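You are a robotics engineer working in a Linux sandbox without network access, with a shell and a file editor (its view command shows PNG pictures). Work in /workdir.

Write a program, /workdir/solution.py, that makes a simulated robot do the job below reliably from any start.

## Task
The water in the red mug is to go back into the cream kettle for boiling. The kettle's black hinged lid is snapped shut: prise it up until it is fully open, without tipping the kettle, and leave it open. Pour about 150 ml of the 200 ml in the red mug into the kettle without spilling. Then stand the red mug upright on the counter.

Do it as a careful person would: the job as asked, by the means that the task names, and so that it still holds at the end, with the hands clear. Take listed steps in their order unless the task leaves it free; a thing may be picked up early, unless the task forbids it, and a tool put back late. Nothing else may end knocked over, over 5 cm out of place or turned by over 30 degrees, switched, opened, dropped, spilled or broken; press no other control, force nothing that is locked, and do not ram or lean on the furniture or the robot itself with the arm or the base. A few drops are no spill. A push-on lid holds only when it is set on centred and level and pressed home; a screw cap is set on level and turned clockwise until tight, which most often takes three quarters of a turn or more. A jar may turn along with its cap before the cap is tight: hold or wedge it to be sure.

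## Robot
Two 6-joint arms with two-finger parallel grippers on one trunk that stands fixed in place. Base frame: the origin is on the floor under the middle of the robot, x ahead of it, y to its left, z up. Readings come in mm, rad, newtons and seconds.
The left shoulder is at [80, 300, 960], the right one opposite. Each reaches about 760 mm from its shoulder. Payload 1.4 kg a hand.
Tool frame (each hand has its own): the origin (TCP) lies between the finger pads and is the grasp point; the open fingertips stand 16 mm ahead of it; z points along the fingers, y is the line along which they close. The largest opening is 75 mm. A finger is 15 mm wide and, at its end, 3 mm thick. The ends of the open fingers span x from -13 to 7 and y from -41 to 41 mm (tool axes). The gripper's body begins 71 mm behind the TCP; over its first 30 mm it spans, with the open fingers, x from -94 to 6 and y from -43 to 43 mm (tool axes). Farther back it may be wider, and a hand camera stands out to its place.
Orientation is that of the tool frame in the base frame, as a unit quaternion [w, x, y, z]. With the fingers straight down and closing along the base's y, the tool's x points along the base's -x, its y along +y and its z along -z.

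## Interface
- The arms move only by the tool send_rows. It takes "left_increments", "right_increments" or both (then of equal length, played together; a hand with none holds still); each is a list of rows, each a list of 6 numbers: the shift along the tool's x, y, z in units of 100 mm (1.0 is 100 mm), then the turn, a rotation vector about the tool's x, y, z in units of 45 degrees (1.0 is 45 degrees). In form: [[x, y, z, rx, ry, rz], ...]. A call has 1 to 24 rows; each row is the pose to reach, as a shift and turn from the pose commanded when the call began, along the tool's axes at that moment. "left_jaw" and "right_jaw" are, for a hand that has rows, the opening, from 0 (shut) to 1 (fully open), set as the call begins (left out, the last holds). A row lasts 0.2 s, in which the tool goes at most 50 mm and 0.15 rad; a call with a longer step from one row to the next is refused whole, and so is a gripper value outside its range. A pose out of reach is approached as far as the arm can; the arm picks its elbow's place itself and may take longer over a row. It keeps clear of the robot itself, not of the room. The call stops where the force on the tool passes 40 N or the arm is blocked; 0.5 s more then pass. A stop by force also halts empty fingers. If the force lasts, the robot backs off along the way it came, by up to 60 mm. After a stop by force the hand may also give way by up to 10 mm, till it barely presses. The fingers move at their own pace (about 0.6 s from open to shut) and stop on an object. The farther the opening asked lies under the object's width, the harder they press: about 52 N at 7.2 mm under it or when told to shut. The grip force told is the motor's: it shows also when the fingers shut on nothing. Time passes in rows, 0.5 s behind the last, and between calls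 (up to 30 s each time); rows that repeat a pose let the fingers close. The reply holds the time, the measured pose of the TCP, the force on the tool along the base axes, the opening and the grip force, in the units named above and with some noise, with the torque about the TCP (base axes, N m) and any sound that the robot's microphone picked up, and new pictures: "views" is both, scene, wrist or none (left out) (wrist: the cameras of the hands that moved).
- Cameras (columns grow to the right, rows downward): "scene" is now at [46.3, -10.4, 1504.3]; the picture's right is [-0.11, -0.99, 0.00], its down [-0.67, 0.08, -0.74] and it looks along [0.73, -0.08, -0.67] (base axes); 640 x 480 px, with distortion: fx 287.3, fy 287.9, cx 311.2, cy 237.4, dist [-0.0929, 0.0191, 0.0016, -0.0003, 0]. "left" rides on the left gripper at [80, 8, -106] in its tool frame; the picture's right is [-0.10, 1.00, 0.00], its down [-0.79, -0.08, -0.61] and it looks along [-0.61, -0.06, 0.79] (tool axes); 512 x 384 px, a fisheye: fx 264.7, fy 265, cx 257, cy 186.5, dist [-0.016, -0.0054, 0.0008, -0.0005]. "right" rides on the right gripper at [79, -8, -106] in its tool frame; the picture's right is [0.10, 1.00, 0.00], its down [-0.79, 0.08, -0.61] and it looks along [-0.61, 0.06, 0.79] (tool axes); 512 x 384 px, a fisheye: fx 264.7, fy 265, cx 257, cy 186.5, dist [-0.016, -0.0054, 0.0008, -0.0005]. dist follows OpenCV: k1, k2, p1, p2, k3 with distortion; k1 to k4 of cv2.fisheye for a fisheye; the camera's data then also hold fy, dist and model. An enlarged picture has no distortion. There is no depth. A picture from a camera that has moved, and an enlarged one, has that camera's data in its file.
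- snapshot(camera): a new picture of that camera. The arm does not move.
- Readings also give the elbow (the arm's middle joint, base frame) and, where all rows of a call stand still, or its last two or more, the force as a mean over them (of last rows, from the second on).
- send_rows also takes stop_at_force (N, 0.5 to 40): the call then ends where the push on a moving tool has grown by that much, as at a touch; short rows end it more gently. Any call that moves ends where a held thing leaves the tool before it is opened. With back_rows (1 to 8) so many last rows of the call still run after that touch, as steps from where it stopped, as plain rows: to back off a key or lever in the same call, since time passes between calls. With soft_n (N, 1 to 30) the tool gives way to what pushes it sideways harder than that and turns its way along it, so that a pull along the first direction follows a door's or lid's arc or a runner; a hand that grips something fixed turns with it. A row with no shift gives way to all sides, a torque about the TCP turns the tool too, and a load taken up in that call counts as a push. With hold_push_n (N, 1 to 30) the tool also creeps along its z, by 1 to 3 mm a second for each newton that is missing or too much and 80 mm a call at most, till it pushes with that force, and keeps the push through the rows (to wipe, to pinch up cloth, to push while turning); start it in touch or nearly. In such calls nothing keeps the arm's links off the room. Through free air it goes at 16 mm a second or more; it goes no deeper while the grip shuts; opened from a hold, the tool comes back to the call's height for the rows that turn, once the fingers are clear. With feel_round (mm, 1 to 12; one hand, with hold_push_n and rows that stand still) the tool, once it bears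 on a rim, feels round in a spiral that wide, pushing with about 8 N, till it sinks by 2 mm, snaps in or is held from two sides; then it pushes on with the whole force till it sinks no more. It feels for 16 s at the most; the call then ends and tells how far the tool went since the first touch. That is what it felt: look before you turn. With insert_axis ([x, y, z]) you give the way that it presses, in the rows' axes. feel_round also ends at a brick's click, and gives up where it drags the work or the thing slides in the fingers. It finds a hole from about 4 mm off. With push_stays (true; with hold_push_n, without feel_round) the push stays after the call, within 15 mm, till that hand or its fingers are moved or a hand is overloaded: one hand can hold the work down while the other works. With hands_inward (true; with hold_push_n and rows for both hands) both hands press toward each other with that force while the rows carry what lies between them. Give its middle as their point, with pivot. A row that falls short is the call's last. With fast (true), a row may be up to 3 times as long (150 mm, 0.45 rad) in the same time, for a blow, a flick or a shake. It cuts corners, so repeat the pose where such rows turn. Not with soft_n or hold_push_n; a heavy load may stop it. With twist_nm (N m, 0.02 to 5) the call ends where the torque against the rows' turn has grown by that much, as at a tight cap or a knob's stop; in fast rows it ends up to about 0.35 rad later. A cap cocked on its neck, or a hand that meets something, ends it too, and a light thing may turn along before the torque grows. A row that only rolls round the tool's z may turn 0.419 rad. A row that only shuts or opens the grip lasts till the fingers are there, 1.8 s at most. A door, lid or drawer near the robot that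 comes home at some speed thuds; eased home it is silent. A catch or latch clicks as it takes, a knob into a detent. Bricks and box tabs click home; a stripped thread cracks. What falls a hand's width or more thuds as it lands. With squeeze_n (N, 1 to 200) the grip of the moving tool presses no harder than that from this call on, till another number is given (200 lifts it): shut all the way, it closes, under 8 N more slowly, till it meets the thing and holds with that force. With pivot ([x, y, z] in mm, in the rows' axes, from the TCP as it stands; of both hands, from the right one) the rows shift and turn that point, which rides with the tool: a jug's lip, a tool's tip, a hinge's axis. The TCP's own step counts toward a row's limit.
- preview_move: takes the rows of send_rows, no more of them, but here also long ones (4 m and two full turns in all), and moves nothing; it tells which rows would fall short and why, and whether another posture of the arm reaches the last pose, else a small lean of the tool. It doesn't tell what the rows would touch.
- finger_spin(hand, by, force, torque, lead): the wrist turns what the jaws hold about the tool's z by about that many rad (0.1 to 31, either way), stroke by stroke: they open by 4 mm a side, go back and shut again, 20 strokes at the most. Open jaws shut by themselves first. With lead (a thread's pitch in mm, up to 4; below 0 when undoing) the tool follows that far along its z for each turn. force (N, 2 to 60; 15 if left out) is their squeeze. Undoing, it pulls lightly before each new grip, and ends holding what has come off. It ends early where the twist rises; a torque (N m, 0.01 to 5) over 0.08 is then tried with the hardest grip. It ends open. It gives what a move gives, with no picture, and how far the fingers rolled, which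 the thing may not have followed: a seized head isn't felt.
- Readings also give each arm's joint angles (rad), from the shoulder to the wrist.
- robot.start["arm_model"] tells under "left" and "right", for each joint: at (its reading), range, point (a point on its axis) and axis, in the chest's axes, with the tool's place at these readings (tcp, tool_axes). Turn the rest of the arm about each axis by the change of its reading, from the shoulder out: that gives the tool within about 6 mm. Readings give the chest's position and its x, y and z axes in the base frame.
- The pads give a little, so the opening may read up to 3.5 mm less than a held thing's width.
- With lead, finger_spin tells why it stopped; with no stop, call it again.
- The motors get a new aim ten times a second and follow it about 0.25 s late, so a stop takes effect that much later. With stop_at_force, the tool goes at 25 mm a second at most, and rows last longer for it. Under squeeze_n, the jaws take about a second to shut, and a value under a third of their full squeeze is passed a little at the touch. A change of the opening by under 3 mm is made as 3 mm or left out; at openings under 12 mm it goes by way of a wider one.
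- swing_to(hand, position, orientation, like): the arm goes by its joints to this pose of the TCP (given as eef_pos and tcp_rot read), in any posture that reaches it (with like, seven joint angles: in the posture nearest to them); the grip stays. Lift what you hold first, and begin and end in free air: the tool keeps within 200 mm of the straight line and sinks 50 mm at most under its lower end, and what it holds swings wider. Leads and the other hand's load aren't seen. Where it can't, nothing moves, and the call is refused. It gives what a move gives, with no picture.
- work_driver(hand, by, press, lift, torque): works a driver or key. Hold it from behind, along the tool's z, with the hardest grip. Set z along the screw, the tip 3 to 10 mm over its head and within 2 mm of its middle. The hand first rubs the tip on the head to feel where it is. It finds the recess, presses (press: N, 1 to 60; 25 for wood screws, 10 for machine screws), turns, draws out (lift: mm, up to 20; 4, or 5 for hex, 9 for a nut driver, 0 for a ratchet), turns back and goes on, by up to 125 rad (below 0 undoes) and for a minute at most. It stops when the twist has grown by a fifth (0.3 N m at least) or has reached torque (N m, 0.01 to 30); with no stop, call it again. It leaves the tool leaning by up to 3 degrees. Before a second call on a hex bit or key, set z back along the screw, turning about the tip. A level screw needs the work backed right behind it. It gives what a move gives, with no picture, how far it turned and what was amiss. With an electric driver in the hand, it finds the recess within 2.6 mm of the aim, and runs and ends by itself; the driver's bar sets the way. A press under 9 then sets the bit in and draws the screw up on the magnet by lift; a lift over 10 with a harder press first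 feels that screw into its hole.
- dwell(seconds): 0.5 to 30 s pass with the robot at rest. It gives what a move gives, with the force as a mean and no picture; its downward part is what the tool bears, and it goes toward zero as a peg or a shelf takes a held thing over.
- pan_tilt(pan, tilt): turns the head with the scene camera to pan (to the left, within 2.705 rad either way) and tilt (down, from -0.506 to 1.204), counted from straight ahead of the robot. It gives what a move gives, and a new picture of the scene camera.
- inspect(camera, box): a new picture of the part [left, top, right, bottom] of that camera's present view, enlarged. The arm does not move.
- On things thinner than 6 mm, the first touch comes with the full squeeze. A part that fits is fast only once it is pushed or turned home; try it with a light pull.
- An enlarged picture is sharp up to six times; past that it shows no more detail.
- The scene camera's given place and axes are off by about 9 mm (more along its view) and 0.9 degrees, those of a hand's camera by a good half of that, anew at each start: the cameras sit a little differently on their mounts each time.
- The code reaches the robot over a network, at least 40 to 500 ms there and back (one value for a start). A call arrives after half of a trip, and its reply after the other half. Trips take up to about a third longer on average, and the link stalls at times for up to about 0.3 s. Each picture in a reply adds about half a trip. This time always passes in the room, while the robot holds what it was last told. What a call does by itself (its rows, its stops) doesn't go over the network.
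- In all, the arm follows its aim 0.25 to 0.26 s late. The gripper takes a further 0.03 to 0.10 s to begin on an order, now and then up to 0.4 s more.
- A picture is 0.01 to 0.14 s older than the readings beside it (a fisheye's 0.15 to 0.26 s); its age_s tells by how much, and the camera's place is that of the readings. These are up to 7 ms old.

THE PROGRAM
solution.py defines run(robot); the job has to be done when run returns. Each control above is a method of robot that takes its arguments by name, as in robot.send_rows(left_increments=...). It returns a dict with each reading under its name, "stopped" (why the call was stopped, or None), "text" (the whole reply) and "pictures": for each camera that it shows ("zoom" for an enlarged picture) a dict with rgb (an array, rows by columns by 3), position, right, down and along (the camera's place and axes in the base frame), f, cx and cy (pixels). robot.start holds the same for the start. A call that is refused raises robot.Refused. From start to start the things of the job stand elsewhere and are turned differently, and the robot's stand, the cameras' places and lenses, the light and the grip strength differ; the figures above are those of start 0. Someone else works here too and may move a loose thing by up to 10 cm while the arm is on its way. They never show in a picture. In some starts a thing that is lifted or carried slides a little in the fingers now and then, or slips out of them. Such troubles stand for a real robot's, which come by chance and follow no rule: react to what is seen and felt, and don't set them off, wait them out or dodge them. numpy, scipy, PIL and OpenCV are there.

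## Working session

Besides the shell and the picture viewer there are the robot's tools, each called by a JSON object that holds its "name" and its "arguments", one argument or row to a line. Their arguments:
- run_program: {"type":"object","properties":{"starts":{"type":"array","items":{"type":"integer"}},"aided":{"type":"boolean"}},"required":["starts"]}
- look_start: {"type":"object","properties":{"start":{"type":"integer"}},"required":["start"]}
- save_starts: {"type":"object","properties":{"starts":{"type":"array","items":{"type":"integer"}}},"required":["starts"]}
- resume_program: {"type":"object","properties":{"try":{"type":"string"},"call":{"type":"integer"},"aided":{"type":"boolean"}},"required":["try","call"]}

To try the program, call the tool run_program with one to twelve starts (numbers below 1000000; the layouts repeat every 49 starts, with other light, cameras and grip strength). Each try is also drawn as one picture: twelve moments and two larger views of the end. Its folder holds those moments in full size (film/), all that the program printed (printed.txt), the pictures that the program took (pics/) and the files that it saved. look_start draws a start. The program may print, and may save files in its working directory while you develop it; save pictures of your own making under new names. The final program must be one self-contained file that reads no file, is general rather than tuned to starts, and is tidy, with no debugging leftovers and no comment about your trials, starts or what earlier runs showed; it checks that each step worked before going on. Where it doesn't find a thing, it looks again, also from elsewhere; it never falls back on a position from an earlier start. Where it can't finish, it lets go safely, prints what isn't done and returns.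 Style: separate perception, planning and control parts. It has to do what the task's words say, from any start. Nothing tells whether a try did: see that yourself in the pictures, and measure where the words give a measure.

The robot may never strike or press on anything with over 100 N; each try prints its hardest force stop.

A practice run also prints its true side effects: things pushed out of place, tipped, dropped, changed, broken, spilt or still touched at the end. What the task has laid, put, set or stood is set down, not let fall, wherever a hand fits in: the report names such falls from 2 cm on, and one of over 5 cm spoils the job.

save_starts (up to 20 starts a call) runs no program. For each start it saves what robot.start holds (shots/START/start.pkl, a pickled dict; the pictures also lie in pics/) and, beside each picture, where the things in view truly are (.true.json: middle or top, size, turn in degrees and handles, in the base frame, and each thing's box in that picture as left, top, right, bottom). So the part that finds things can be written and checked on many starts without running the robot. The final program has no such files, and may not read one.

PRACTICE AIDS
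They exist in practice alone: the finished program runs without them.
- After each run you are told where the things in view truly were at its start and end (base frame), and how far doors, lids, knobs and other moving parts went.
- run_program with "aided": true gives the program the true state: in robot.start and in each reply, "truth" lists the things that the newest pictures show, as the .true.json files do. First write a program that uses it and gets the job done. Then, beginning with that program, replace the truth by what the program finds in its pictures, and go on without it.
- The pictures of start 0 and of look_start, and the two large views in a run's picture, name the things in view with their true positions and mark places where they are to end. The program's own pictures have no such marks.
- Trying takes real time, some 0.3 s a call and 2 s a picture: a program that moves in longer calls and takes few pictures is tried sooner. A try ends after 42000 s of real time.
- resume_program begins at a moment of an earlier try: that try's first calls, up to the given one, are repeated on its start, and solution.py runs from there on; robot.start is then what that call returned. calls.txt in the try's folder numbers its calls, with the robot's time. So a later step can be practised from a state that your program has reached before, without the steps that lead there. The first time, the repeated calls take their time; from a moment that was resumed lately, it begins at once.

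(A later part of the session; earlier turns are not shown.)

```bash
cd /workdir && cat src/d_percept.py
```

```text
# ======================================================================================
# Perception
# ======================================================================================

class View:
    """A picture with its camera. `blocked` tells which points the robot itself hides."""

    def __init__(self, picture, moved=np.eye(4), blocked=None):
        self.rgb, self.blocked = picture["rgb"], blocked
        self.pose = moved @ pose(picture["position"], np.array([picture[k] for k in ("right", "down", "along")]).T)
        self.eye = place_of(self.pose)
        self.focal = np.array([picture["f"], picture.get("fy", picture["f"])])
        self.centre = np.array([picture["cx"], picture["cy"]])
        self.lens = np.array(picture.get("dist", np.zeros(5)), float)
        self.fisheye = picture.get("model") == "fisheye"
        self.size = np.array(self.rgb.shape[1::-1])

    def project(self, points):
        c = (np.asarray(points, float) - self.eye) @ self.pose[:3, :3]
        k = self.lens
        if self.fisheye:
            radius = norm(c[..., :2]) + 1e-9
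            angle = np.arctan2(radius, c[..., 2])
            a2 = np.minimum(angle, 1.5) ** 2
            flat = c[..., :2] * (angle * (1 + a2 * (k[0] + a2 * (k[1] + a2 * (k[2] + a2 * k[3])))) / radius)[..., None]
        else:
            x, y = (c[..., i] / np.maximum(c[..., 2], 1) for i in (0, 1))
            r2 = np.minimum(x * x + y * y, 3)
            gain = 1 + r2 * (k[0] + r2 * (k[1] + r2 * k[4]))
            flat = np.stack([x * gain + 2 * k[2] * x * y + k[3] * (r2 + 2 * x * x),
                             y * gain + k[2] * (r2 + 2 * y * y) + 2 * k[3] * x * y], -1)
        return flat * self.focal + self.centre

    def shows(self, points, border=2):
        pixels = self.project(points)
        inside = ((pixels >= border) & (pixels <= self.size - 1 - border)).all(-1)
        return inside & (norm(pixels - self.centre) < 1.05 * self.focal[0]) if self.fisheye else inside

    def sample(self, image, points):
        pixels = self.project(points).astype(np.float32)
        rows = pixels.reshape(-1, pixels.shape[-2], 2)
        values = cv2.remap(image, rows[..., 0], rows[..., 1], cv2.INTER_LINEAR, borderMode=cv2.BORDER_REPLICATE)
        return values.reshape(pixels.shape[:-1] + image.shape[2:])

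    def grain(self, point):
        """The size of a pixel at a point."""
        return norm(point - self.eye) / self.focal[0]

    def box_round(self, point, half):
        """The box for an enlarged picture that shows `half` above and below a point."""
        size = np.minimum(half / self.grain(point) * np.array([4 / 3, 1]), self.size / 2 - 1)
        middle = np.clip(self.project(point), size, self.size - size)
        return [int(round(v)) for v in np.r_[middle - size, middle + size]]


def find_edges(view, image, model, at, reach):
    """Searches across each edge of the model's outline for the picture's edge.

    Gives the points, their normals, how far along these the edge lies, and how clear it is (0 to 1).
    """
    points, normals, kinds = model.outline(carry(inverse(at), view.eye))
    points, normals = carry(at, points), normals @ at[:3, :3].T
    seen = view.shows(points + reach * normals) & view.shows(points - reach * normals)
    if view.blocked is not None:
        seen &= ~view.blocked(view.eye, points)
    points, normals, kinds = points[seen], normals[seen], kinds[seen]
    if not len(points):
        return points, normals, np.zeros(0), np.zeros(0)
    step = max(reach / 12, 0.5 * view.grain(points.mean(0)))
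    count = int(np.ceil(reach / step))
    offsets = np.arange(-count - 3, count + 4) * step
    profile = view.sample(image, points[:, None] + offsets[:, None] * normals[:, None])
    rise = (profile[:, 4:] + profile[:, 3:-1] - profile[:, 1:-3] - profile[:, :-4]) / 2
    offsets = offsets[2:-2]
    contrast = np.array([model.CONTRAST[kind] for kind in kinds])[:, None]
    merit = np.tanh(rise / contrast / 2) * (1 - 0.5 * (offsets / reach) ** 2)
    best, rows = merit[:, 1:-1].argmax(1) + 1, np.arange(len(points))
    before, peak, after = (rise[rows, best + k] for k in (-1, 0, 1))
    shift = np.clip(0.5 * (after - before) / np.maximum(2 * peak - before - after, 1e-6), -1, 1)
    return points, normals, offsets[best] + shift * step, np.clip(peak / contrast[:, 0], 0, 1)


class Sighting(NamedTuple):
    """Where a model was found, the share of its outline that lies on edges, and how firmly these fix it."""
    pose: np.ndarray
    score: float
    points: int
    firmness: np.ndarray

    def support(self):
        """The evidence in all: a long outline that fits counts for more than a short one."""
        return (self.score - 0.35) * self.points


def spread_of(shift, tilt=0.0, yaw=0.0, height=None):
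    """The covariance of a pose: three shifts and three turns."""
    return np.diag(np.square([shift, shift, shift if height is None else height, tilt, tilt, yaw]) + 1e-8)


def offset_of(at, guess, middle):
    """The shift of a middle point and the turn that lead from one pose to another."""
    return np.concatenate([carry(at, middle) - carry(guess, middle), rotation_vector(at @ inverse(guess))], -1)


def fit(view, model, guess, spread, reaches=(10, 6, 4, 2.5, 2, 1.5), start=None):
    """Finds the pose at which a model's outline lies on the picture's edges, given a guess and its spread."""
    image = cv2.GaussianBlur(model.feature(view.rgb), (0, 0), 0.8)
    at, stiffness = guess if start is None else start, np.linalg.inv(spread)
    for reach in reaches:
        points, normals, offsets, clear = find_edges(view, image, model, at, reach)
        if len(points) < 12:
            return Sighting(at, 0.0, 0, np.zeros((6, 6)))
        middle, strayed = carry(at, model.MIDDLE), offset_of(at, guess, model.MIDDLE)
        rows = np.c_[normals, np.cross(points - middle, normals)]
        move, scale = np.zeros(6), reach
        for _ in range(6):
            weights = clear ** 2 / (1 + ((offsets - rows @ move) / scale) ** 2) ** 2 / (0.3 + 0.2 * reach) ** 2
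            firmness = rows.T @ (weights[:, None] * rows)
            move = np.linalg.solve(firmness + stiffness, rows.T @ (weights * offsets) - stiffness @ strayed)
            scale = max(0.6 * scale, 0.35 * reach)
        at = pose(move[:3]) @ turn_about(middle, move[3:]) @ at
    tolerance = max(1.0, 1.5 * view.grain(middle))
    return Sighting(at, float(np.mean(clear * (np.abs(offsets - rows @ move) < tolerance))), len(points), firmness)


def edge_agreement(view, image, model, at, shifts, step):
    """How well the model's outline lies on edges of the picture, for each of some shifts of the model."""
    points, normals, kinds = model.outline(carry(inverse(at), view.eye))
    points, normals = carry(at, points), normals @ at[:3, :3].T
    if view.blocked is not None:
        free = ~view.blocked(view.eye, points)
        points, normals, kinds = points[free], normals[free], kinds[free]
    if not len(points):
        return np.zeros(len(shifts))
    contrast = np.array([model.CONTRAST[kind] for kind in kinds])
    blurred = cv2.GaussianBlur(image, (0, 0), max(0.6, 0.5 * step / view.grain(points.mean(0))))
    points = points + shifts[:, None]
    rise = view.sample(blurred, points + 0.7 * step * normals) - view.sample(blurred, points - 0.7 * step * normals)
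    return ((np.tanh(rise / contrast / 1.5) - 0.2) * view.shows(points)).sum(-1)


def best_apart(scores, places, spacing, count):
    """The indices of the highest scores whose places lie some way apart."""
    scores, chosen = scores.copy(), []
    while len(chosen) < count and np.isfinite(scores).any():
        chosen.append(int(np.argmax(scores)))
        scores[norm(places - places[chosen[-1]]) < spacing] = -np.inf
    return chosen


def search(view, model, guess, spread, span):
    """As fit, for a model that may lie up to `span` from the guess."""
    along = unit(carry(guess, model.MIDDLE) - view.eye)
    axes = tool_pose((0, 0, 0), along, view.pose[:3, 0])[:3, :3]
    across = np.arange(-span, span + 1, 4.0)
    shifts = np.stack(np.meshgrid(across, across, np.linspace(-0.6, 0.6, 5) * span), -1).reshape(-1, 3)
    scores = edge_agreement(view, model.feature(view.rgb), model, guess, shifts @ axes.T, 4.0)
    starts = [guess] + [pose(axes @ shifts[k]) @ guess for k in best_apart(scores, shifts[:, :2], 10, 3)]
    return max((fit(view, model, guess, spread, (10, 8, 6, 4, 2.5, 2, 1.5), start) for start in starts), key=Sighting.support)


def places_on_counter(view, step):
    """A grid of places on the counter that the view shows."""
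    x, y = np.meshgrid(np.arange(280, 860, step), np.arange(-480, 481, step))
    places = np.stack([x.ravel(), y.ravel(), np.full(x.size, COUNTER)], -1)
    return places[view.shows(places + 60 * Z, 12)]


def front_edge(view):
    """How far ahead the counter's top begins: where the yellow of the cupboards under it ends."""
    ahead, rgb = np.arange(230.0, 600, 2), view.rgb.astype(np.float32)
    places = np.stack(np.broadcast_arrays(ahead[:, None], np.arange(-250, 251, 10), COUNTER), -1)
    yellow = np.median(view.sample((rgb[..., 0] + rgb[..., 1] - 2 * rgb[..., 2]) / (rgb.sum(-1) + 30), places), axis=1)
    return ahead[8 + np.argmax(np.convolve(yellow, np.repeat([-1, 1], 8), "valid"))] + 20


def sample_round(view, image, places, spots):
    """An image's values at spots (radius, angle from the side that faces the eye, height) round upright axes."""
    radius, angle, height = np.array(spots, float).T
    out = heading(bearing(view.eye - places)[:, None] + angle * DEG)
    return view.sample(image, places[:, None] + radius[:, None] * out + height[:, None] * Z)


def spot_kettle(view):
    """Likely places of the kettle in a wide view: a pale body with a dark top and a dark band at its foot."""
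    places, image = places_on_counter(view, 6), cv2.GaussianBlur(brightness(view.rgb), (0, 0), 0.8)
    body = sample_round(view, image, places, [(80 - z / 10, a, z) for a in range(-60, 61, 20) for z in (35, 80, 125, 170)])
    top = sample_round(view, image, places, [(r, a, 200) for a in range(0, 360, 30) for r in (25, 46)])
    band = sample_round(view, image, places, [(79, a, 9) for a in range(-50, 51, 10)])
    scores = np.percentile(body, 50, axis=1) - 0.6 * top.mean(1) - 0.4 * band.mean(1)
    return [places[k] for k in best_apart(scores, places, 80, 3) if scores[k] > 0.25]


def spot_mug(view):
    """Likely places of the red mug in a wide view: a red body under a pale mouth."""
    places, image = places_on_counter(view, 6), np.clip(redness(view.rgb) / 0.3, 0, 1)
    body = sample_round(view, image, places, [(39, a, z) for a in range(-60, 61, 20) for z in (12, 35, 58, 82)])
    mouth = sample_round(view, image, places, [(26, a, 95) for a in range(0, 360, 45)])
    scores = body.mean(1) - 0.5 * mouth.mean(1)
    return [places[k] for k in best_apart(scores, places, 60, 2) if scores[k] > 0.3]


def find_standing(view, model, place):
    """Fits a thing that stands near a place in the head's enlarged view, at any turn."""
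    image, spread = model.feature(view.rgb), spread_of(15, 1 * DEG, 0.15, 9)
    across = np.arange(-12, 13, 4.0)
    shifts = np.stack(np.meshgrid(across, across, [0.0]), -1).reshape(-1, 3)
    yaws = np.arange(0, 360, 10) * DEG
    scores = np.array([edge_agreement(view, image, model, upright(place, yaw), shifts, 4.0) for yaw in yaws])
    guesses = [upright(place + shifts[scores[k].argmax()], yaws[k]) for k in best_apart(scores.max(1), heading(yaws), 0.3, 4)]
    first = max((fit(view, model, guess, spread) for guess in guesses), key=Sighting.support)
    # With the place known, a finer scan shows the turn more surely.
    guesses = first.pose @ upright((0, 0, 0), np.arange(0, 360, 3) * DEG)
    scores = [edge_agreement(view, image, model, guess, np.zeros((1, 3)), 2.0)[0] for guess in guesses]
    return max(first, fit(view, model, guesses[np.argmax(scores)], spread, (4, 2.5, 2, 1.5)), key=Sighting.support)


def stand_on_counter(model, at):
    """The upright pose on the counter that lies nearest to a fitted one."""
    return upright(np.r_[carry(at, model.MIDDLE)[:2], COUNTER], yaw_of(at))


def lid_angle(view, kettle, spread, angles):
    """Of some angles of the lid, the one at which the kettle's outline agrees best with the picture."""
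    return max(angles, key=lambda angle: fit(view, Kettle(angle), kettle, spread).support())


def lid_rises(view, kettle):
    """Whether the kettle shows in a hand's view with its lid ajar, and not clearly better with the lid shut."""
    shut, *ajar = [fit(view, Kettle(lid * DEG), kettle, spread_of(8, 0.06, 0.08)).support() for lid in (0, 7, 12, 18, 24)]
    return max(ajar) > max(shut - 12, 0)


def find_held(view, mug, pads):
    """Fits a held mug near a pose; if it is not there, also where it would be had it swung and slid between the pads."""
    swing = 0.15 * np.r_[np.cross(mug[:3, 1], carry(mug, Mug.MIDDLE) - pads), mug[:3, 1]]
    model, spread = Mug(), spread_of(2, 0.03, 0.03) + np.outer(swing, swing)
    sightings = [fit(view, model, mug, spread, (4, 2.5, 2, 1.5))]
    if sightings[0].score < 0.75:
        guesses = [pose(-slide * mug[:3, 2]) @ turn_about(pads, -droop * DEG * mug[:3, 1]) @ mug
                   for slide in range(0, 31, 5) for droop in range(-12, 33, 4)]
        image = model.feature(view.rgb)
        scores = [edge_agreement(view, image, model, guess, np.zeros((1, 3)), 4.0)[0] for guess in guesses]
        sightings += [fit(view, model, guesses[k], spread, (4, 2.5, 2, 1.5)) for k in np.argsort(scores)[-3:]]
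    return max(sightings, key=lambda sighting: sighting.support() - 0.2 * gap(sighting.pose, mug)[0])


def water_volume(view, mug):
    """The ml in the mug, from where the water's bluish tint ends on its far wall; None if that does not show."""
    eye, up = carry(inverse(mug), view.eye), mug[2, :3]
    wall = Mug.BORE * heading(bearing(eye) + np.pi + np.linspace(-1.1, 1.1, 41))
    heights = np.arange(Mug.FLOOR, Mug.HEIGHT - 6, 0.25)
    points = wall + (heights[:, None] - wall @ up / up[2])[..., None] * Z
    share = (Mug.HEIGHT - points[..., 2]) / (eye[2] - points[..., 2])
    seen = (norm((points + share[..., None] * (eye - points))[..., :2]) < Mug.BORE - 1.5)[:-12]
    rgb = view.rgb.astype(np.float32)
    tint = view.sample((rgb[..., 1] + rgb[..., 2] - 2 * rgb[..., 0]) / (rgb.sum(-1) + 30), carry(mug, points))
    drop = np.clip(tint[:-12] - tint[12:], -0.12, 0.12)
    scores = np.convolve((drop * seen).sum(1) / (seen.sum(1) + 5), np.ones(3) / 3, "same")
    if scores.max() < 0.03:
        return None
    return Mug.ML_PER_MM * (heights[scores.argmax()] - Mug.EMPTY_LINE)


class Posture:
    """An arm's kinematics, with what its camera has shown of how the true pose differs from the read one.

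    A Kalman filter holds an offset for each joint, and a shift and turn of the tool that drift as it moves.
    """

    def __init__(self, side):
        self.side, self.state = side, np.zeros(12)
        self.spread = np.diag(np.square(np.r_[[2.5 * DEG] * 6, [8.0] * 3, [1.0 * DEG] * 3]))

    def tool(self, q, state=None):
        state = self.state if state is None else state
        return forward(self.side, q + state[..., :6])[0] @ pose(state[..., 6:9], rotation(state[..., 9:]))

    def joints(self, tool):
        """The joint angles for tool poses, and how far they stay from any limit (in degrees, or 2 mm of reach)."""
        q, spare = solve_joints(self.side, tool @ inverse(pose(self.state[6:9], rotation(self.state[9:]))), 12 * DEG)
        q = q - self.state[:6]
        return q, np.minimum(np.minimum(q - JOINT_LOW, JOINT_HIGH - q).min(-1) / DEG, spare / 2)

    def loosen(self, shift, turn):
        self.spread[6:, 6:] += spread_of(shift, turn, turn)

    def sensitivity(self, q, point):
        """How a point that rides with the tool shifts and turns with each part of the state."""
        tool = self.tool(q)
        return offset_of(self.tool(q, self.state + 1e-4 * np.eye(12)), tool, carry(inverse(tool), point)).T / 1e-4

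    def spread_at(self, q, point):
        rows = self.sensitivity(q, point)
        return rows @ self.spread @ rows.T

    def learn(self, q, model, expected, spread, sighting):
        """Takes in that a thing, expected at a pose with this spread in all, was seen elsewhere."""
        rows, stiffness = self.sensitivity(q, carry(expected, model.MIDDLE)), np.linalg.inv(spread)
        gain = self.spread @ rows.T @ stiffness
        self.state = self.state - gain @ offset_of(sighting.pose, expected, model.MIDDLE)
        self.spread = self.spread - gain @ (spread - np.linalg.inv(stiffness + sighting.firmness / 8)) @ gain.T
```

```bash
cd /workdir && cat src/e_plan.py
```

```text
# ======================================================================================
# Planning
# ======================================================================================

ENOUGH, PLENTY = 6.0, 14.0  # ease: degrees from a joint's limit, or mm from an obstacle


def grid(*values):
    """Every combination of some values, as one array for each."""
    return [column.ravel() for column in np.meshgrid(*values, indexing="ij")]


def parked_joints(side):
    """An arm out to its side, where it hides nothing from the head."""
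    return np.array([0.9 * SIDE[side], -0.1, 1.75, 1.3, 0, 0])


def finger_balls(opening):
    """Balls (x, y, z, radius) that fill the fingers, in the tool frame."""
    one = np.array([(0, 2, 12, 5), (-20, 4, -8, 6), (0, 7, -25, 7), (-38, 7, -24, 7), (-4, 12, -45, 12), (-56, 12, -46, 12)])
    one = one + (0, opening / 2, 0, 0)
    return np.r_[one, one * (1, -1, 1, 1)]


def body_balls(opening):
    """Balls that fill the gripper's body, its motor and its camera."""
    reach = max(45.0, opening / 2 + 31) - 15
    plate = [(x, y, -78, 19) for x in (-10, -44, -79) for y in (-reach, 0, reach)]
    rest = [(-44, 0, -115, 32), (-44, 0, -145, 32), (-80, 0, -108, 17),
            (5, 0, -122, 13), (30, 0, -121, 14), (55, 0, -120, 16), (88, 0, -118, 24)]
    return np.array(plate + rest, float)


def hand_balls(opening):
    return np.r_[body_balls(opening), finger_balls(opening)]


def mug_balls(mug):
    """Balls that fill a mug at a pose."""
    middles = [26 * heading(angle) + z * Z for angle in np.arange(0, 360, 40) * DEG for z in (12, 48, 84)]
    return np.insert(carry(mug, middles), 3, 15, axis=1)


def arm_balls(side, q):
    """Middles and radii of balls that fill the arm's links."""
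    shoulder, elbow, knuckle, wrist = np.moveaxis(forward(side, q)[1], -2, 0)
    back = unit(np.cross(wrist - knuckle, heading(q[..., 0] + np.pi / 2)))
    middles = [wrist, wrist + 55 * back, knuckle, knuckle + 45 * back]
    middles += [elbow + share * (knuckle - elbow) for share in (0, 0.2, 0.4, 0.6, 0.8)]
    middles += [shoulder + share * (elbow - shoulder) for share in (0.45, 0.7)]
    return np.stack(middles, -2), np.array([38, 44, 44, 38, 58, 52, 45, 42, 42, 48, 50], float)


class Room(NamedTuple):
    """What an arm has to keep clear of. The counter begins at `front`; beyond `back` it holds other crockery."""
    kettle: np.ndarray = None
    lid: float = 0.0
    mug: np.ndarray = None
    front: float = 300.0
    back: float = 500.0

    def distance(self, points, side):
        other = "right" if side == "left" else "left"
        parked, joints = forward(other, parked_joints(other))
        parts = [box_distance(points, (self.front - 40, -900, 0), (1200, 900, COUNTER)),
                 box_distance(points, (self.back, -900, 0), (1200, 900, COUNTER + 100)),
                 box_distance(points, (600, -900, 0), (1200, -400, 1220)),  # the appliances
                 box_distance(points, (-200, -70, 0), (50, 70, 1700)),  # the mast of the head
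                 polyline_distance(points, np.r_[joints[:3], [place_of(parked)]]) - 80,
                 900 - points[..., 0]]
        if self.kettle is not None:
            parts.append(Kettle(self.lid).distance(carry(inverse(self.kettle), points)))
        if self.mug is not None:
            parts.append(Mug().distance(carry(inverse(self.mug), points)))
        return np.minimum.reduce(parts)

    def clearance(self, side, q, tools, balls):
        middles, radii = arm_balls(side, q)
        points = np.concatenate([carry(tools, balls[:, :3]), middles], -2)
        return (self.distance(points, side) - np.r_[balls[:, 3], radii]).min(-1)


def ease(posture, stages):
    """How easily an arm takes the poses of some stages, for each of many candidates.

    A stage is the tool's poses, the room then, the balls that fill the hand, and the clearance to keep in hand.
    """
    solved = [posture.joints(tools) for tools, *_ in stages]
    least = np.minimum(np.min([margin for _, margin in solved], axis=0), PLENTY)
    for (before, _), (after, _) in zip(solved, solved[1:]):
        least[np.abs(after - before).max(-1) > 80 * DEG] = -np.inf
    for (q, _), (tools, room, balls, keep) in zip(solved, stages):
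        left = least > 0
        if left.any():
            least[left] = np.minimum(least[left], room.clearance(posture.side, q[left], tools[left], balls) - keep)
    return least


def find_route(start, end, spread, judge):
    """A short way between two points in any coordinates, along which judge(points) stays large."""
    random, shares = np.random.default_rng(0), np.linspace(0, 1, 9)[1:, None]
    wanted = min(5, judge(np.array([start, end])).min() - 3)
    for width in (1, 2, 3, 3):
        best = np.linspace(start, end, 4)
        for scale in (width, width, 1.0, 0.6, 0.6, 0.3):
            corners = np.repeat(best[None], 50, axis=0)
            corners[1:, 1:3] += scale * spread * (random.normal(size=(49, 1, len(start))) + 0.7 * random.normal(size=(49, 2, len(start))))
            ways = (corners[:, :-1, None] + shares * np.diff(corners, axis=1)[:, :, None]).reshape(50, -1, len(start))
            steps = norm(np.diff(ways, axis=1, prepend=corners[:, :1]) / spread)
            margins = judge(ways)
            chosen = np.argmin((steps * (1 + (np.maximum(60 - margins, 0) / 15) ** 2 + 5 * np.maximum(10 - margins, 0))).sum(1))
            best = corners[chosen]
        if judge(resample(best, 0.2 * spread.min())).min() > wanted:
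            return best
    raise Trouble("no free way for the arm")


def route_empty(posture, room, start, end, opening):
    """Joint angles close together on a free way for an empty hand."""
    def judge(q):
        limits = np.minimum(q - COMMAND_LOW, COMMAND_HIGH - q).min(-1) / DEG
        return np.minimum(room.clearance(posture.side, q, posture.tool(q), hand_balls(opening)), 30 + 6 * limits)

    return resample(find_route(start, end, np.array([0.2, 0.25, 0.25, 0.35, 0.35, 0.35]), judge), 0.03)[1:]


def route_upright(posture, room, hold, start, end):
    """Poses close together on a free way for the upright mug, which the tool holds at the pose `hold` in it."""
    balls = np.r_[hand_balls(14), mug_balls(inverse(hold))]

    def judge(way):
        tools = upright(way[..., :3], way[..., 3] / 200) @ hold
        q, margin = posture.joints(tools)
        return np.minimum(room.clearance(posture.side, q, tools, balls), 4 * margin)

    ends = [np.r_[place_of(mug), 200 * (np.pi + wrap(yaw_of(mug) - np.pi))] for mug in (start, end)]
    way = resample(find_route(*ends, np.array([50.0, 50, 50, 50]), judge), 10)[1:]
    return upright(way[:, :3], way[:, 3] / 200)


class Prise(NamedTuple):
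    """The shut fingers as a blade that goes in at the spout and levers the lid up. Poses are in the kettle's frame.

    The blade lies on one `face`, is turned in its plane by `skew`, and goes in at the slope `steep`.
    """
    side: str
    skew: float
    face: int
    steep: float

    def askew(self):
        """How far the blade, whose one edge slants, points off the kettle's middle plane."""
        return self.skew + 20 * DEG * self.face

    def blade(self, x, z, slope, length=0.0):
        """The blade that slopes down over the point (x, z), reaches `length` beyond it and lies evenly in the spout."""
        skew, face, slope, askew = (np.asarray(value)[..., None] for value in (self.skew, self.face, slope, self.askew()))
        up, ahead = np.sin(slope) * X + np.cos(slope) * Z, np.cos(slope) * X - np.sin(slope) * Z
        tip = x * X + z * Z + length * ahead + 22 * askew * Y
        return tool_pose(tip, np.cos(skew) * ahead + np.sin(skew) * Y, face * up) @ pose((1, 0, -18))

    def coming(self):
        """The poses on the way to the spout."""
        return [self.blade(-66, 208, 48 * DEG) @ pose(-85 * Z), self.blade(-56, 200, self.steep, -30), self.dipping(-10)]

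    def dipping(self, depth):
        return self.blade(-53, Kettle.HEIGHT - depth, self.steep)

    def levering(self, slope):
        return pose(np.multiply.outer(-slope / DEG / 10, Z)) @ self.blade(-54, 201, slope, 26)

    def lifting(self, lid):
        x, _, z = carry(Lid(lid).pose, (-22, 0, 187))
        return self.blade(x - 25, z + 3, 8 * DEG, 26)


def plan_prise(postures, room, least=ENOUGH):
    """The best way to prise the lid, or None. The steeper and straighter the blade, the farther it gets under the lid."""
    options = []
    for side, posture in postures.items():
        askew, face, steep = grid(np.arange(-30, 31, 5) * DEG, (1, -1), np.array([50, 55, 60, 66]) * DEG)
        ways, balls = Prise(side, askew - 20 * DEG * face, face, steep), body_balls(0)
        stages = [(tools, 0) for tools in ways.coming() + [ways.levering(steep)]]
        stages += [(ways.levering(8 * DEG), 5 * DEG), (ways.lifting(45 * DEG), 50 * DEG), (ways.lifting(Lid.FULLY_OPEN), Lid.FULLY_OPEN)]
        eases = ease(posture, [(room.kettle @ tools, room._replace(lid=lid), balls, 0) for tools, lid in stages])
        bites = (0.5 * steep - 0.2 * np.abs(askew)) / DEG - 12.5
        worth = 0.7 * np.minimum(eases, 10) + bites
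        options += [(worth[k], Prise(side, ways.skew[k], face[k], steep[k])) for k in np.flatnonzero(np.minimum(eases, bites) > least)]
    return best_of(options)


def best_of(options):
    """Of pairs of a worth and a plan, the plan of most worth; None if there is none."""
    return max(options, key=lambda option: option[0])[1] if options else None


def volume_at(tilt):
    """The ml that stay in the mug at a tilt, with the water standing a millimetre over the lip."""
    across, tilt = np.linspace(-Mug.BORE, Mug.BORE, 281), np.asarray(tilt)[..., None]
    depths = np.maximum(Mug.HEIGHT - Mug.FLOOR + 1 / np.cos(tilt) - np.tan(tilt) * (Mug.BORE - across), 0)
    return depths @ (2 * np.sqrt(Mug.BORE ** 2 - across ** 2)) * (across[1] - across[0]) / 1000


def tilt_leaving(volume):
    tilts = np.arange(0, 89, 0.25) * DEG
    return np.interp(-volume, -volume_at(tilts), tilts)


def pinch(place, toward, pitch):
    """The tool at a place, with its fingers pointing to a bearing and pitched down, and closing level."""
    pitch = np.asarray(pitch)[..., None]
    return tool_pose(place, np.cos(pitch) * heading(toward) - np.sin(pitch) * Z, heading(toward + np.pi / 2))


def backed_off(tool, back, up):
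    return pose(up * Z) @ tool @ pose(-back * Z)


class Grasp(NamedTuple):
    """The tool's pose in a thing's frame, the way there (mm back and up), the opening for it, and the widths of a good grip."""
    hold: np.ndarray
    way: tuple
    opening: float
    widths: tuple

    def tools(self):
        return [backed_off(self.hold, back, up) for back, up in self.way]


HANDLE_HOLD = pinch((61, 0, 56), np.pi, 31 * DEG)
DROOPING_HOLD = pinch((58, 0, 58), np.pi, 23 * DEG)  # the same once the full mug hangs in the fingers
BY_HANDLE = Grasp(HANDLE_HOLD, ((90, 25), (45, 5), (10, 0)), 48, (9, 18))
by_rim = partial(Grasp, way=((50, 45), (20, 23)), opening=26, widths=(1.5, 14))
by_kettle_handle = partial(Grasp, way=((80, 0), (40, 0)), opening=50, widths=(15, 30))


class Pour(NamedTuple):
    """The mug tilts toward the bearing `toward` in the kettle's frame, with its handle at `handle` from that way.

    Its lip keeps `shy` from the middle of the mouth, away from the lid, and `lift` over the lowest way.
    """
    toward: float
    handle: float
    shy: float
    lift: float

    def mug(self, tilt):
        """The mug's pose in the kettle's frame. The lip goes well in, since a thin stream runs back under the mug."""
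        ahead = np.interp(tilt / DEG, [0, 25, 38, 50], [-130, -60, -12, 4])
        height = np.interp(tilt / DEG, [0, 25, 38, 50, 60, 75], [56, 72, 84, 70, 53, 32]) + self.lift
        lip = np.multiply.outer(Kettle.HEIGHT + height, Z) - np.multiply.outer(self.shy, X) + ahead * heading(self.toward)
        return upright(lip, self.toward) @ pose(axes=rotation(tilt * Y)) @ upright((-38, 0, -Mug.HEIGHT), self.handle)


def hanging(posture, tools, hold):
    """How far the tool with the full mug lies from its command. At about 80 mm the robot takes the arm to be blocked."""
    q = posture.joints(tools)[0]
    commands = q - sag(posture.side, q, Mug.weight_with(STATED_FILL), carry(inverse(hold), Mug.CENTRE))
    return gap(forward(posture.side, commands)[0], tools)[0]


def plan_pour(posture, room, hold, least):
    """The best way for an arm to pour into the open kettle, or None."""
    handles = np.array([60, 75, 90, 105, 120]) * DEG
    ways = Pour(*grid(np.arange(0, 360, 10) * DEG, np.r_[handles, -handles], (10.0, 16, 22), (0.0, 12, 24)))
    room, balls = room._replace(lid=Lid.FULLY_OPEN, mug=None), np.r_[hand_balls(14), mug_balls(inverse(hold))]
    tools = np.array([room.kettle @ ways.mug(tilt * DEG) @ hold for tilt in (0, 25, 38, 50, 60, 74)])
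    eases = ease(posture, [(stage, room, balls, 3) for stage in tools])
    if eases.max() <= least:
        return None
    hangs = np.full(len(eases), np.inf)
    hangs[eases > least] = hanging(posture, tools[:3, eases > least], hold).max(0)
    worth = eases - 0.6 * np.maximum(hangs - 55, 0) - ways.lift / 5 - ways.shy / 3 - 6 * np.abs(np.cos(ways.handle))
    return best_of([(worth[k], Pour(*(column[k] for column in ways))) for k in np.flatnonzero(hangs < 84 - 3 * least)])


def ease_of_taking(posture, room, mugs):
    """How easily an arm takes mugs at some poses by the handle and lifts them."""
    tools, room, balls = mugs @ HANDLE_HOLD, room._replace(mug=None), hand_balls(BY_HANDLE.opening)
    return ease(posture, [(mugs @ BY_HANDLE.tools()[0], room, balls, 16), (tools, room, balls, 0), (pose(70 * Z) @ tools, room, balls, 16)])


def plan_showings(posture, room, hold, eye):
    """Up to two poses of the held mug at which the head sees deep into it past the hand."""
    x, y, z, turn = grid((320, 360, 400, 440), (-200, -120, -40, 40, 120), (975, 1030), np.arange(45, 316, 15) * DEG)
    places = np.c_[x, y, z]
    mugs = upright(places, bearing(places - eye) + turn)
    eases = ease(posture, [(mugs @ hold, room, np.r_[hand_balls(14), mug_balls(inverse(hold))], 20)])
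    depth = 2 * Mug.BORE * (eye[2] - z - Mug.HEIGHT) / norm((places - eye)[:, :2])
    worth = eases + np.minimum(depth, 95) - 0.02 * norm(places - place_of(room.kettle))
    return mugs[best_apart(np.where((eases > ENOUGH) & (np.cos(turn) > -0.6), worth, -np.inf), places, 70, 2)]


def plan_standing(posture, room, taken, home):
    """Where to stand the mug: near where it was taken, but neither at the counter's edge nor far back."""
    x, y, _ = place_of(taken)
    inward = np.clip(x, room.front + 85, room.front + 260) - x
    share, aside, turn = grid((1, 0.7, 0.35), np.arange(-60, 61, 30), np.arange(-30, 31, 15) * DEG)
    mugs = upright(np.c_[x + share * inward, y + aside, np.full(len(turn), COUNTER)], yaw_of(taken) + turn)
    apart = np.min([Kettle(room.lid).distance(carry(inverse(kettle), place_of(mugs) + 50 * Z))
                    for kettle in (room.kettle, home)], axis=0)
    good = (ease_of_taking(posture, room, mugs) > ENOUGH) & (apart > 90)
    costs = (1 - share) * abs(inward) + 0.1 * np.abs(aside) + 0.1 * np.abs(turn) / DEG
    return best_of([(-abs(inward), taken)] + [(-costs[k], mugs[k]) for k in np.flatnonzero(good)])


def standing_hold(hold):
    """The tool's pose in a standing mug's frame that lies nearest to a hold and keeps the camera off the counter."""
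    for _ in range(30):
        if carry(hold, body_balls(0)[-1, :3])[2] > 30:
            break
        hold = hold @ pose(axes=rotation(DEG * Y))
    return hold


class Slide(NamedTuple):
    """An arm takes a thing and slides it over the counter to the pose `goal`."""
    side: str
    grasp: Grasp
    goal: np.ndarray


def between(start, goal, share):
    """The upright pose a share of the way from one to another."""
    return upright(place_of(start) + share * (place_of(goal) - place_of(start)),
                   yaw_of(start) + share * wrap(yaw_of(goal) - yaw_of(start)))


def rim_hold(around, toward, pitch):
    """The tool in the mug's frame with its wall between the fingertips, which stay over the water."""
    depth, ahead = (np.interp(pitch / DEG, [33, 45, 60, 75], values)[:, None] for values in ([18, 22, 24, 24], [10, 6, -2, -10]))
    corner = (Mug.RADIUS + Mug.BORE) / 2 * heading(around) + ahead * heading(toward) + (Mug.HEIGHT - depth) * Z
    return pinch(corner, toward, pitch) @ pose((-7, 0, -16))


def mug_goals(postures, room, pourers):
    """Poses to slide the mug to that bring its handle into, or nearer to, the reach of an arm that can pour; and their costs."""
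    x, y, _ = place_of(room.mug)
    inner = np.clip(max(room.front + 80, 500) - x, -130, 30)
    steps = np.unique(np.round(np.array(grid((0, inner / 2, inner), (-80, -40, 0, 40, 80))).T, -1), axis=0)
    step, turn = grid(range(len(steps)), np.arange(-180, 180, 10) * DEG)
    goals = upright(np.insert((x, y) + steps[step], 2, COUNTER, axis=1), yaw_of(room.mug) + turn)
    apart = Kettle(room.lid).distance(carry(inverse(room.kettle), place_of(goals) + 50 * Z))
    good = np.max([ease_of_taking(postures[side], room, goals) for side in pourers], axis=0) >= PLENTY
    good &= np.roll(good.reshape(-1, 36), 1, 1).ravel() & np.roll(good.reshape(-1, 36), -1, 1).ravel() & (apart > 100)
    if not good.any():
        return goals[:0], np.zeros(0)
    rest = (np.abs(wrap(turn[:, None] - turn[good])) / DEG + norm(steps[step][:, None] - steps[step][good])).min(1)
    costs = 25 * (rest > 0) + 0.3 * rest + 0.05 * np.abs(turn) / DEG + 0.05 * norm(steps[step]) + 0.01 * steps[step, 0]
    chosen = (rest < rest[(turn == 0) & ~steps[step].any(1)].min()) & (np.abs(turn) < 135 * DEG) & (apart > 90) | good
    return goals[chosen], costs[chosen]


def plan_mug_slide(postures, room, pourers):
    """The best slide of the mug, by its rim or its handle, toward an arm that can pour; or None."""
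    goals, costs = mug_goals(postures, room, pourers)
    if not len(goals):
        return None
    mugs = [between(room.mug, goals, share) for share in (0, 0.33, 0.67, 1)]
    around, way, pitch = grid(np.arange(30, 331, 15) * DEG, (1, -1), np.array([33, 45, 60, 75]) * DEG)
    rims = by_rim(rim_hold(around, around + way * np.pi / 2, pitch))
    (far, near), bare, balls, options = rims.tools(), room._replace(mug=None), body_balls(rims.opening), []
    for side, posture in postures.items():
        eases = np.min([ease_of_taking(posture, room, mug) for mug in mugs], axis=0)
        options += [(eases[k] - costs[k] + 8, Slide(side, BY_HANDLE, goals[k])) for k in np.flatnonzero(eases > ENOUGH)]
        first = ease(posture, [(room.mug @ tools, room, balls, keep) for tools, keep in ((far, 16), (near, 0), (rims.hold, 0))])
        hold, goal = grid(np.flatnonzero(first > ENOUGH), np.arange(len(goals)))
        if len(hold):
            tools = [mug[goal] @ rims.hold[hold] for mug in mugs] + [goals[goal] @ far[hold]]
            eases = np.minimum(first[hold], ease(posture, [(t, bare, balls, 12) for t in tools]))
            worth = eases - costs[goal] + 10 * np.minimum(pitch[hold], 50 * DEG)
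            options += [(worth[k], Slide(side, by_rim(rims.hold[hold[k]]), goals[goal[k]])) for k in np.flatnonzero(eases > ENOUGH)]
    return best_of(options)


def plan_kettle_slide(postures, room, goal, shares=(1.0, 0.7, 0.4)):
    """A slide of the kettle by its handle to a pose, or a share of the way there; None if there is none."""
    aside, pitch = grid(np.arange(-90, 91, 15) * DEG, np.array([15, 30, 45]) * DEG)
    grasps = by_kettle_handle(pinch((124, 0, 120), np.pi + aside, pitch) @ pose(3 * Z))
    holds, far, balls = grasps.hold, grasps.tools()[0], hand_balls(grasps.opening)
    for share in shares:
        kettles, options = [between(room.kettle, goal, part) for part in np.linspace(0, share, 5)], []
        gaps = [Kettle(0.0).distance(carry(inverse(kettle), mug_balls(room.mug)[:, :3])).min() for kettle in kettles]
        if min(gaps) < min(45, gaps[0] - 3):
            continue
        way = [(kettles[0], far)] + [(kettle, holds) for kettle in kettles] + [(kettles[-1], far)]
        for side, posture in postures.items():
            eases = ease(posture, [(kettle @ tools, room._replace(kettle=kettle), balls, 0) for kettle, tools in way])
            worth = eases - 3 * np.abs(aside) - 5 * np.abs(pitch - 25 * DEG)
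            options += [(worth[k], Slide(side, by_kettle_handle(holds[k]), kettles[-1])) for k in np.flatnonzero(eases > ENOUGH)]
        if options:
            return best_of(options)
    return None


def pouring_arms(postures, room, least=ENOUGH):
    """The arms that can pour into the kettle where it stands."""
    return [side for side, posture in postures.items() if plan_pour(posture, room, DROOPING_HOLD, least)]


def workable(postures, room, least):
    """Whether the lid, unless it is open, can be prised and the mug be poured where the kettle stands."""
    return bool((room.lid == Lid.FULLY_OPEN or plan_prise(postures, room, least))
                and pouring_arms(postures, room, min(least, ENOUGH + 2)))


def plan_kettle_turn(postures, room):
    """A slide toward the nearest pose at which the kettle is workable, even if it falls short a little; or None."""
    most = max(place_of(room.kettle)[0] - room.front - Kettle.FOOT_RADIUS - 10, 0)
    turns, pulls = grid(np.arange(-130, 131, 10) * DEG, np.unique(np.minimum((0, 25, 55, 85), most)))
    for least, shares in ((ENOUGH + 4, (1.0,)), (ENOUGH + 1, (1.0,)), (ENOUGH + 1, (0.7, 0.4))):
        for k in np.argsort(np.abs(turns) / DEG + 0.7 * pulls):
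            places = [upright(place_of(room.kettle) - pull * X, yaw_of(room.kettle) + turn)
                      for pull, turn in ((pulls[k], turns[k]), (0.7 * pulls[k], turns[k] - np.sign(turns[k]) * 8 * DEG))]
            slide = plan_kettle_slide(postures, room._replace(lid=Lid.FULLY_OPEN), places[0], shares)
            if slide and all(workable(postures, room._replace(kettle=kettle), least) for kettle in places):
                return slide
    return None
```

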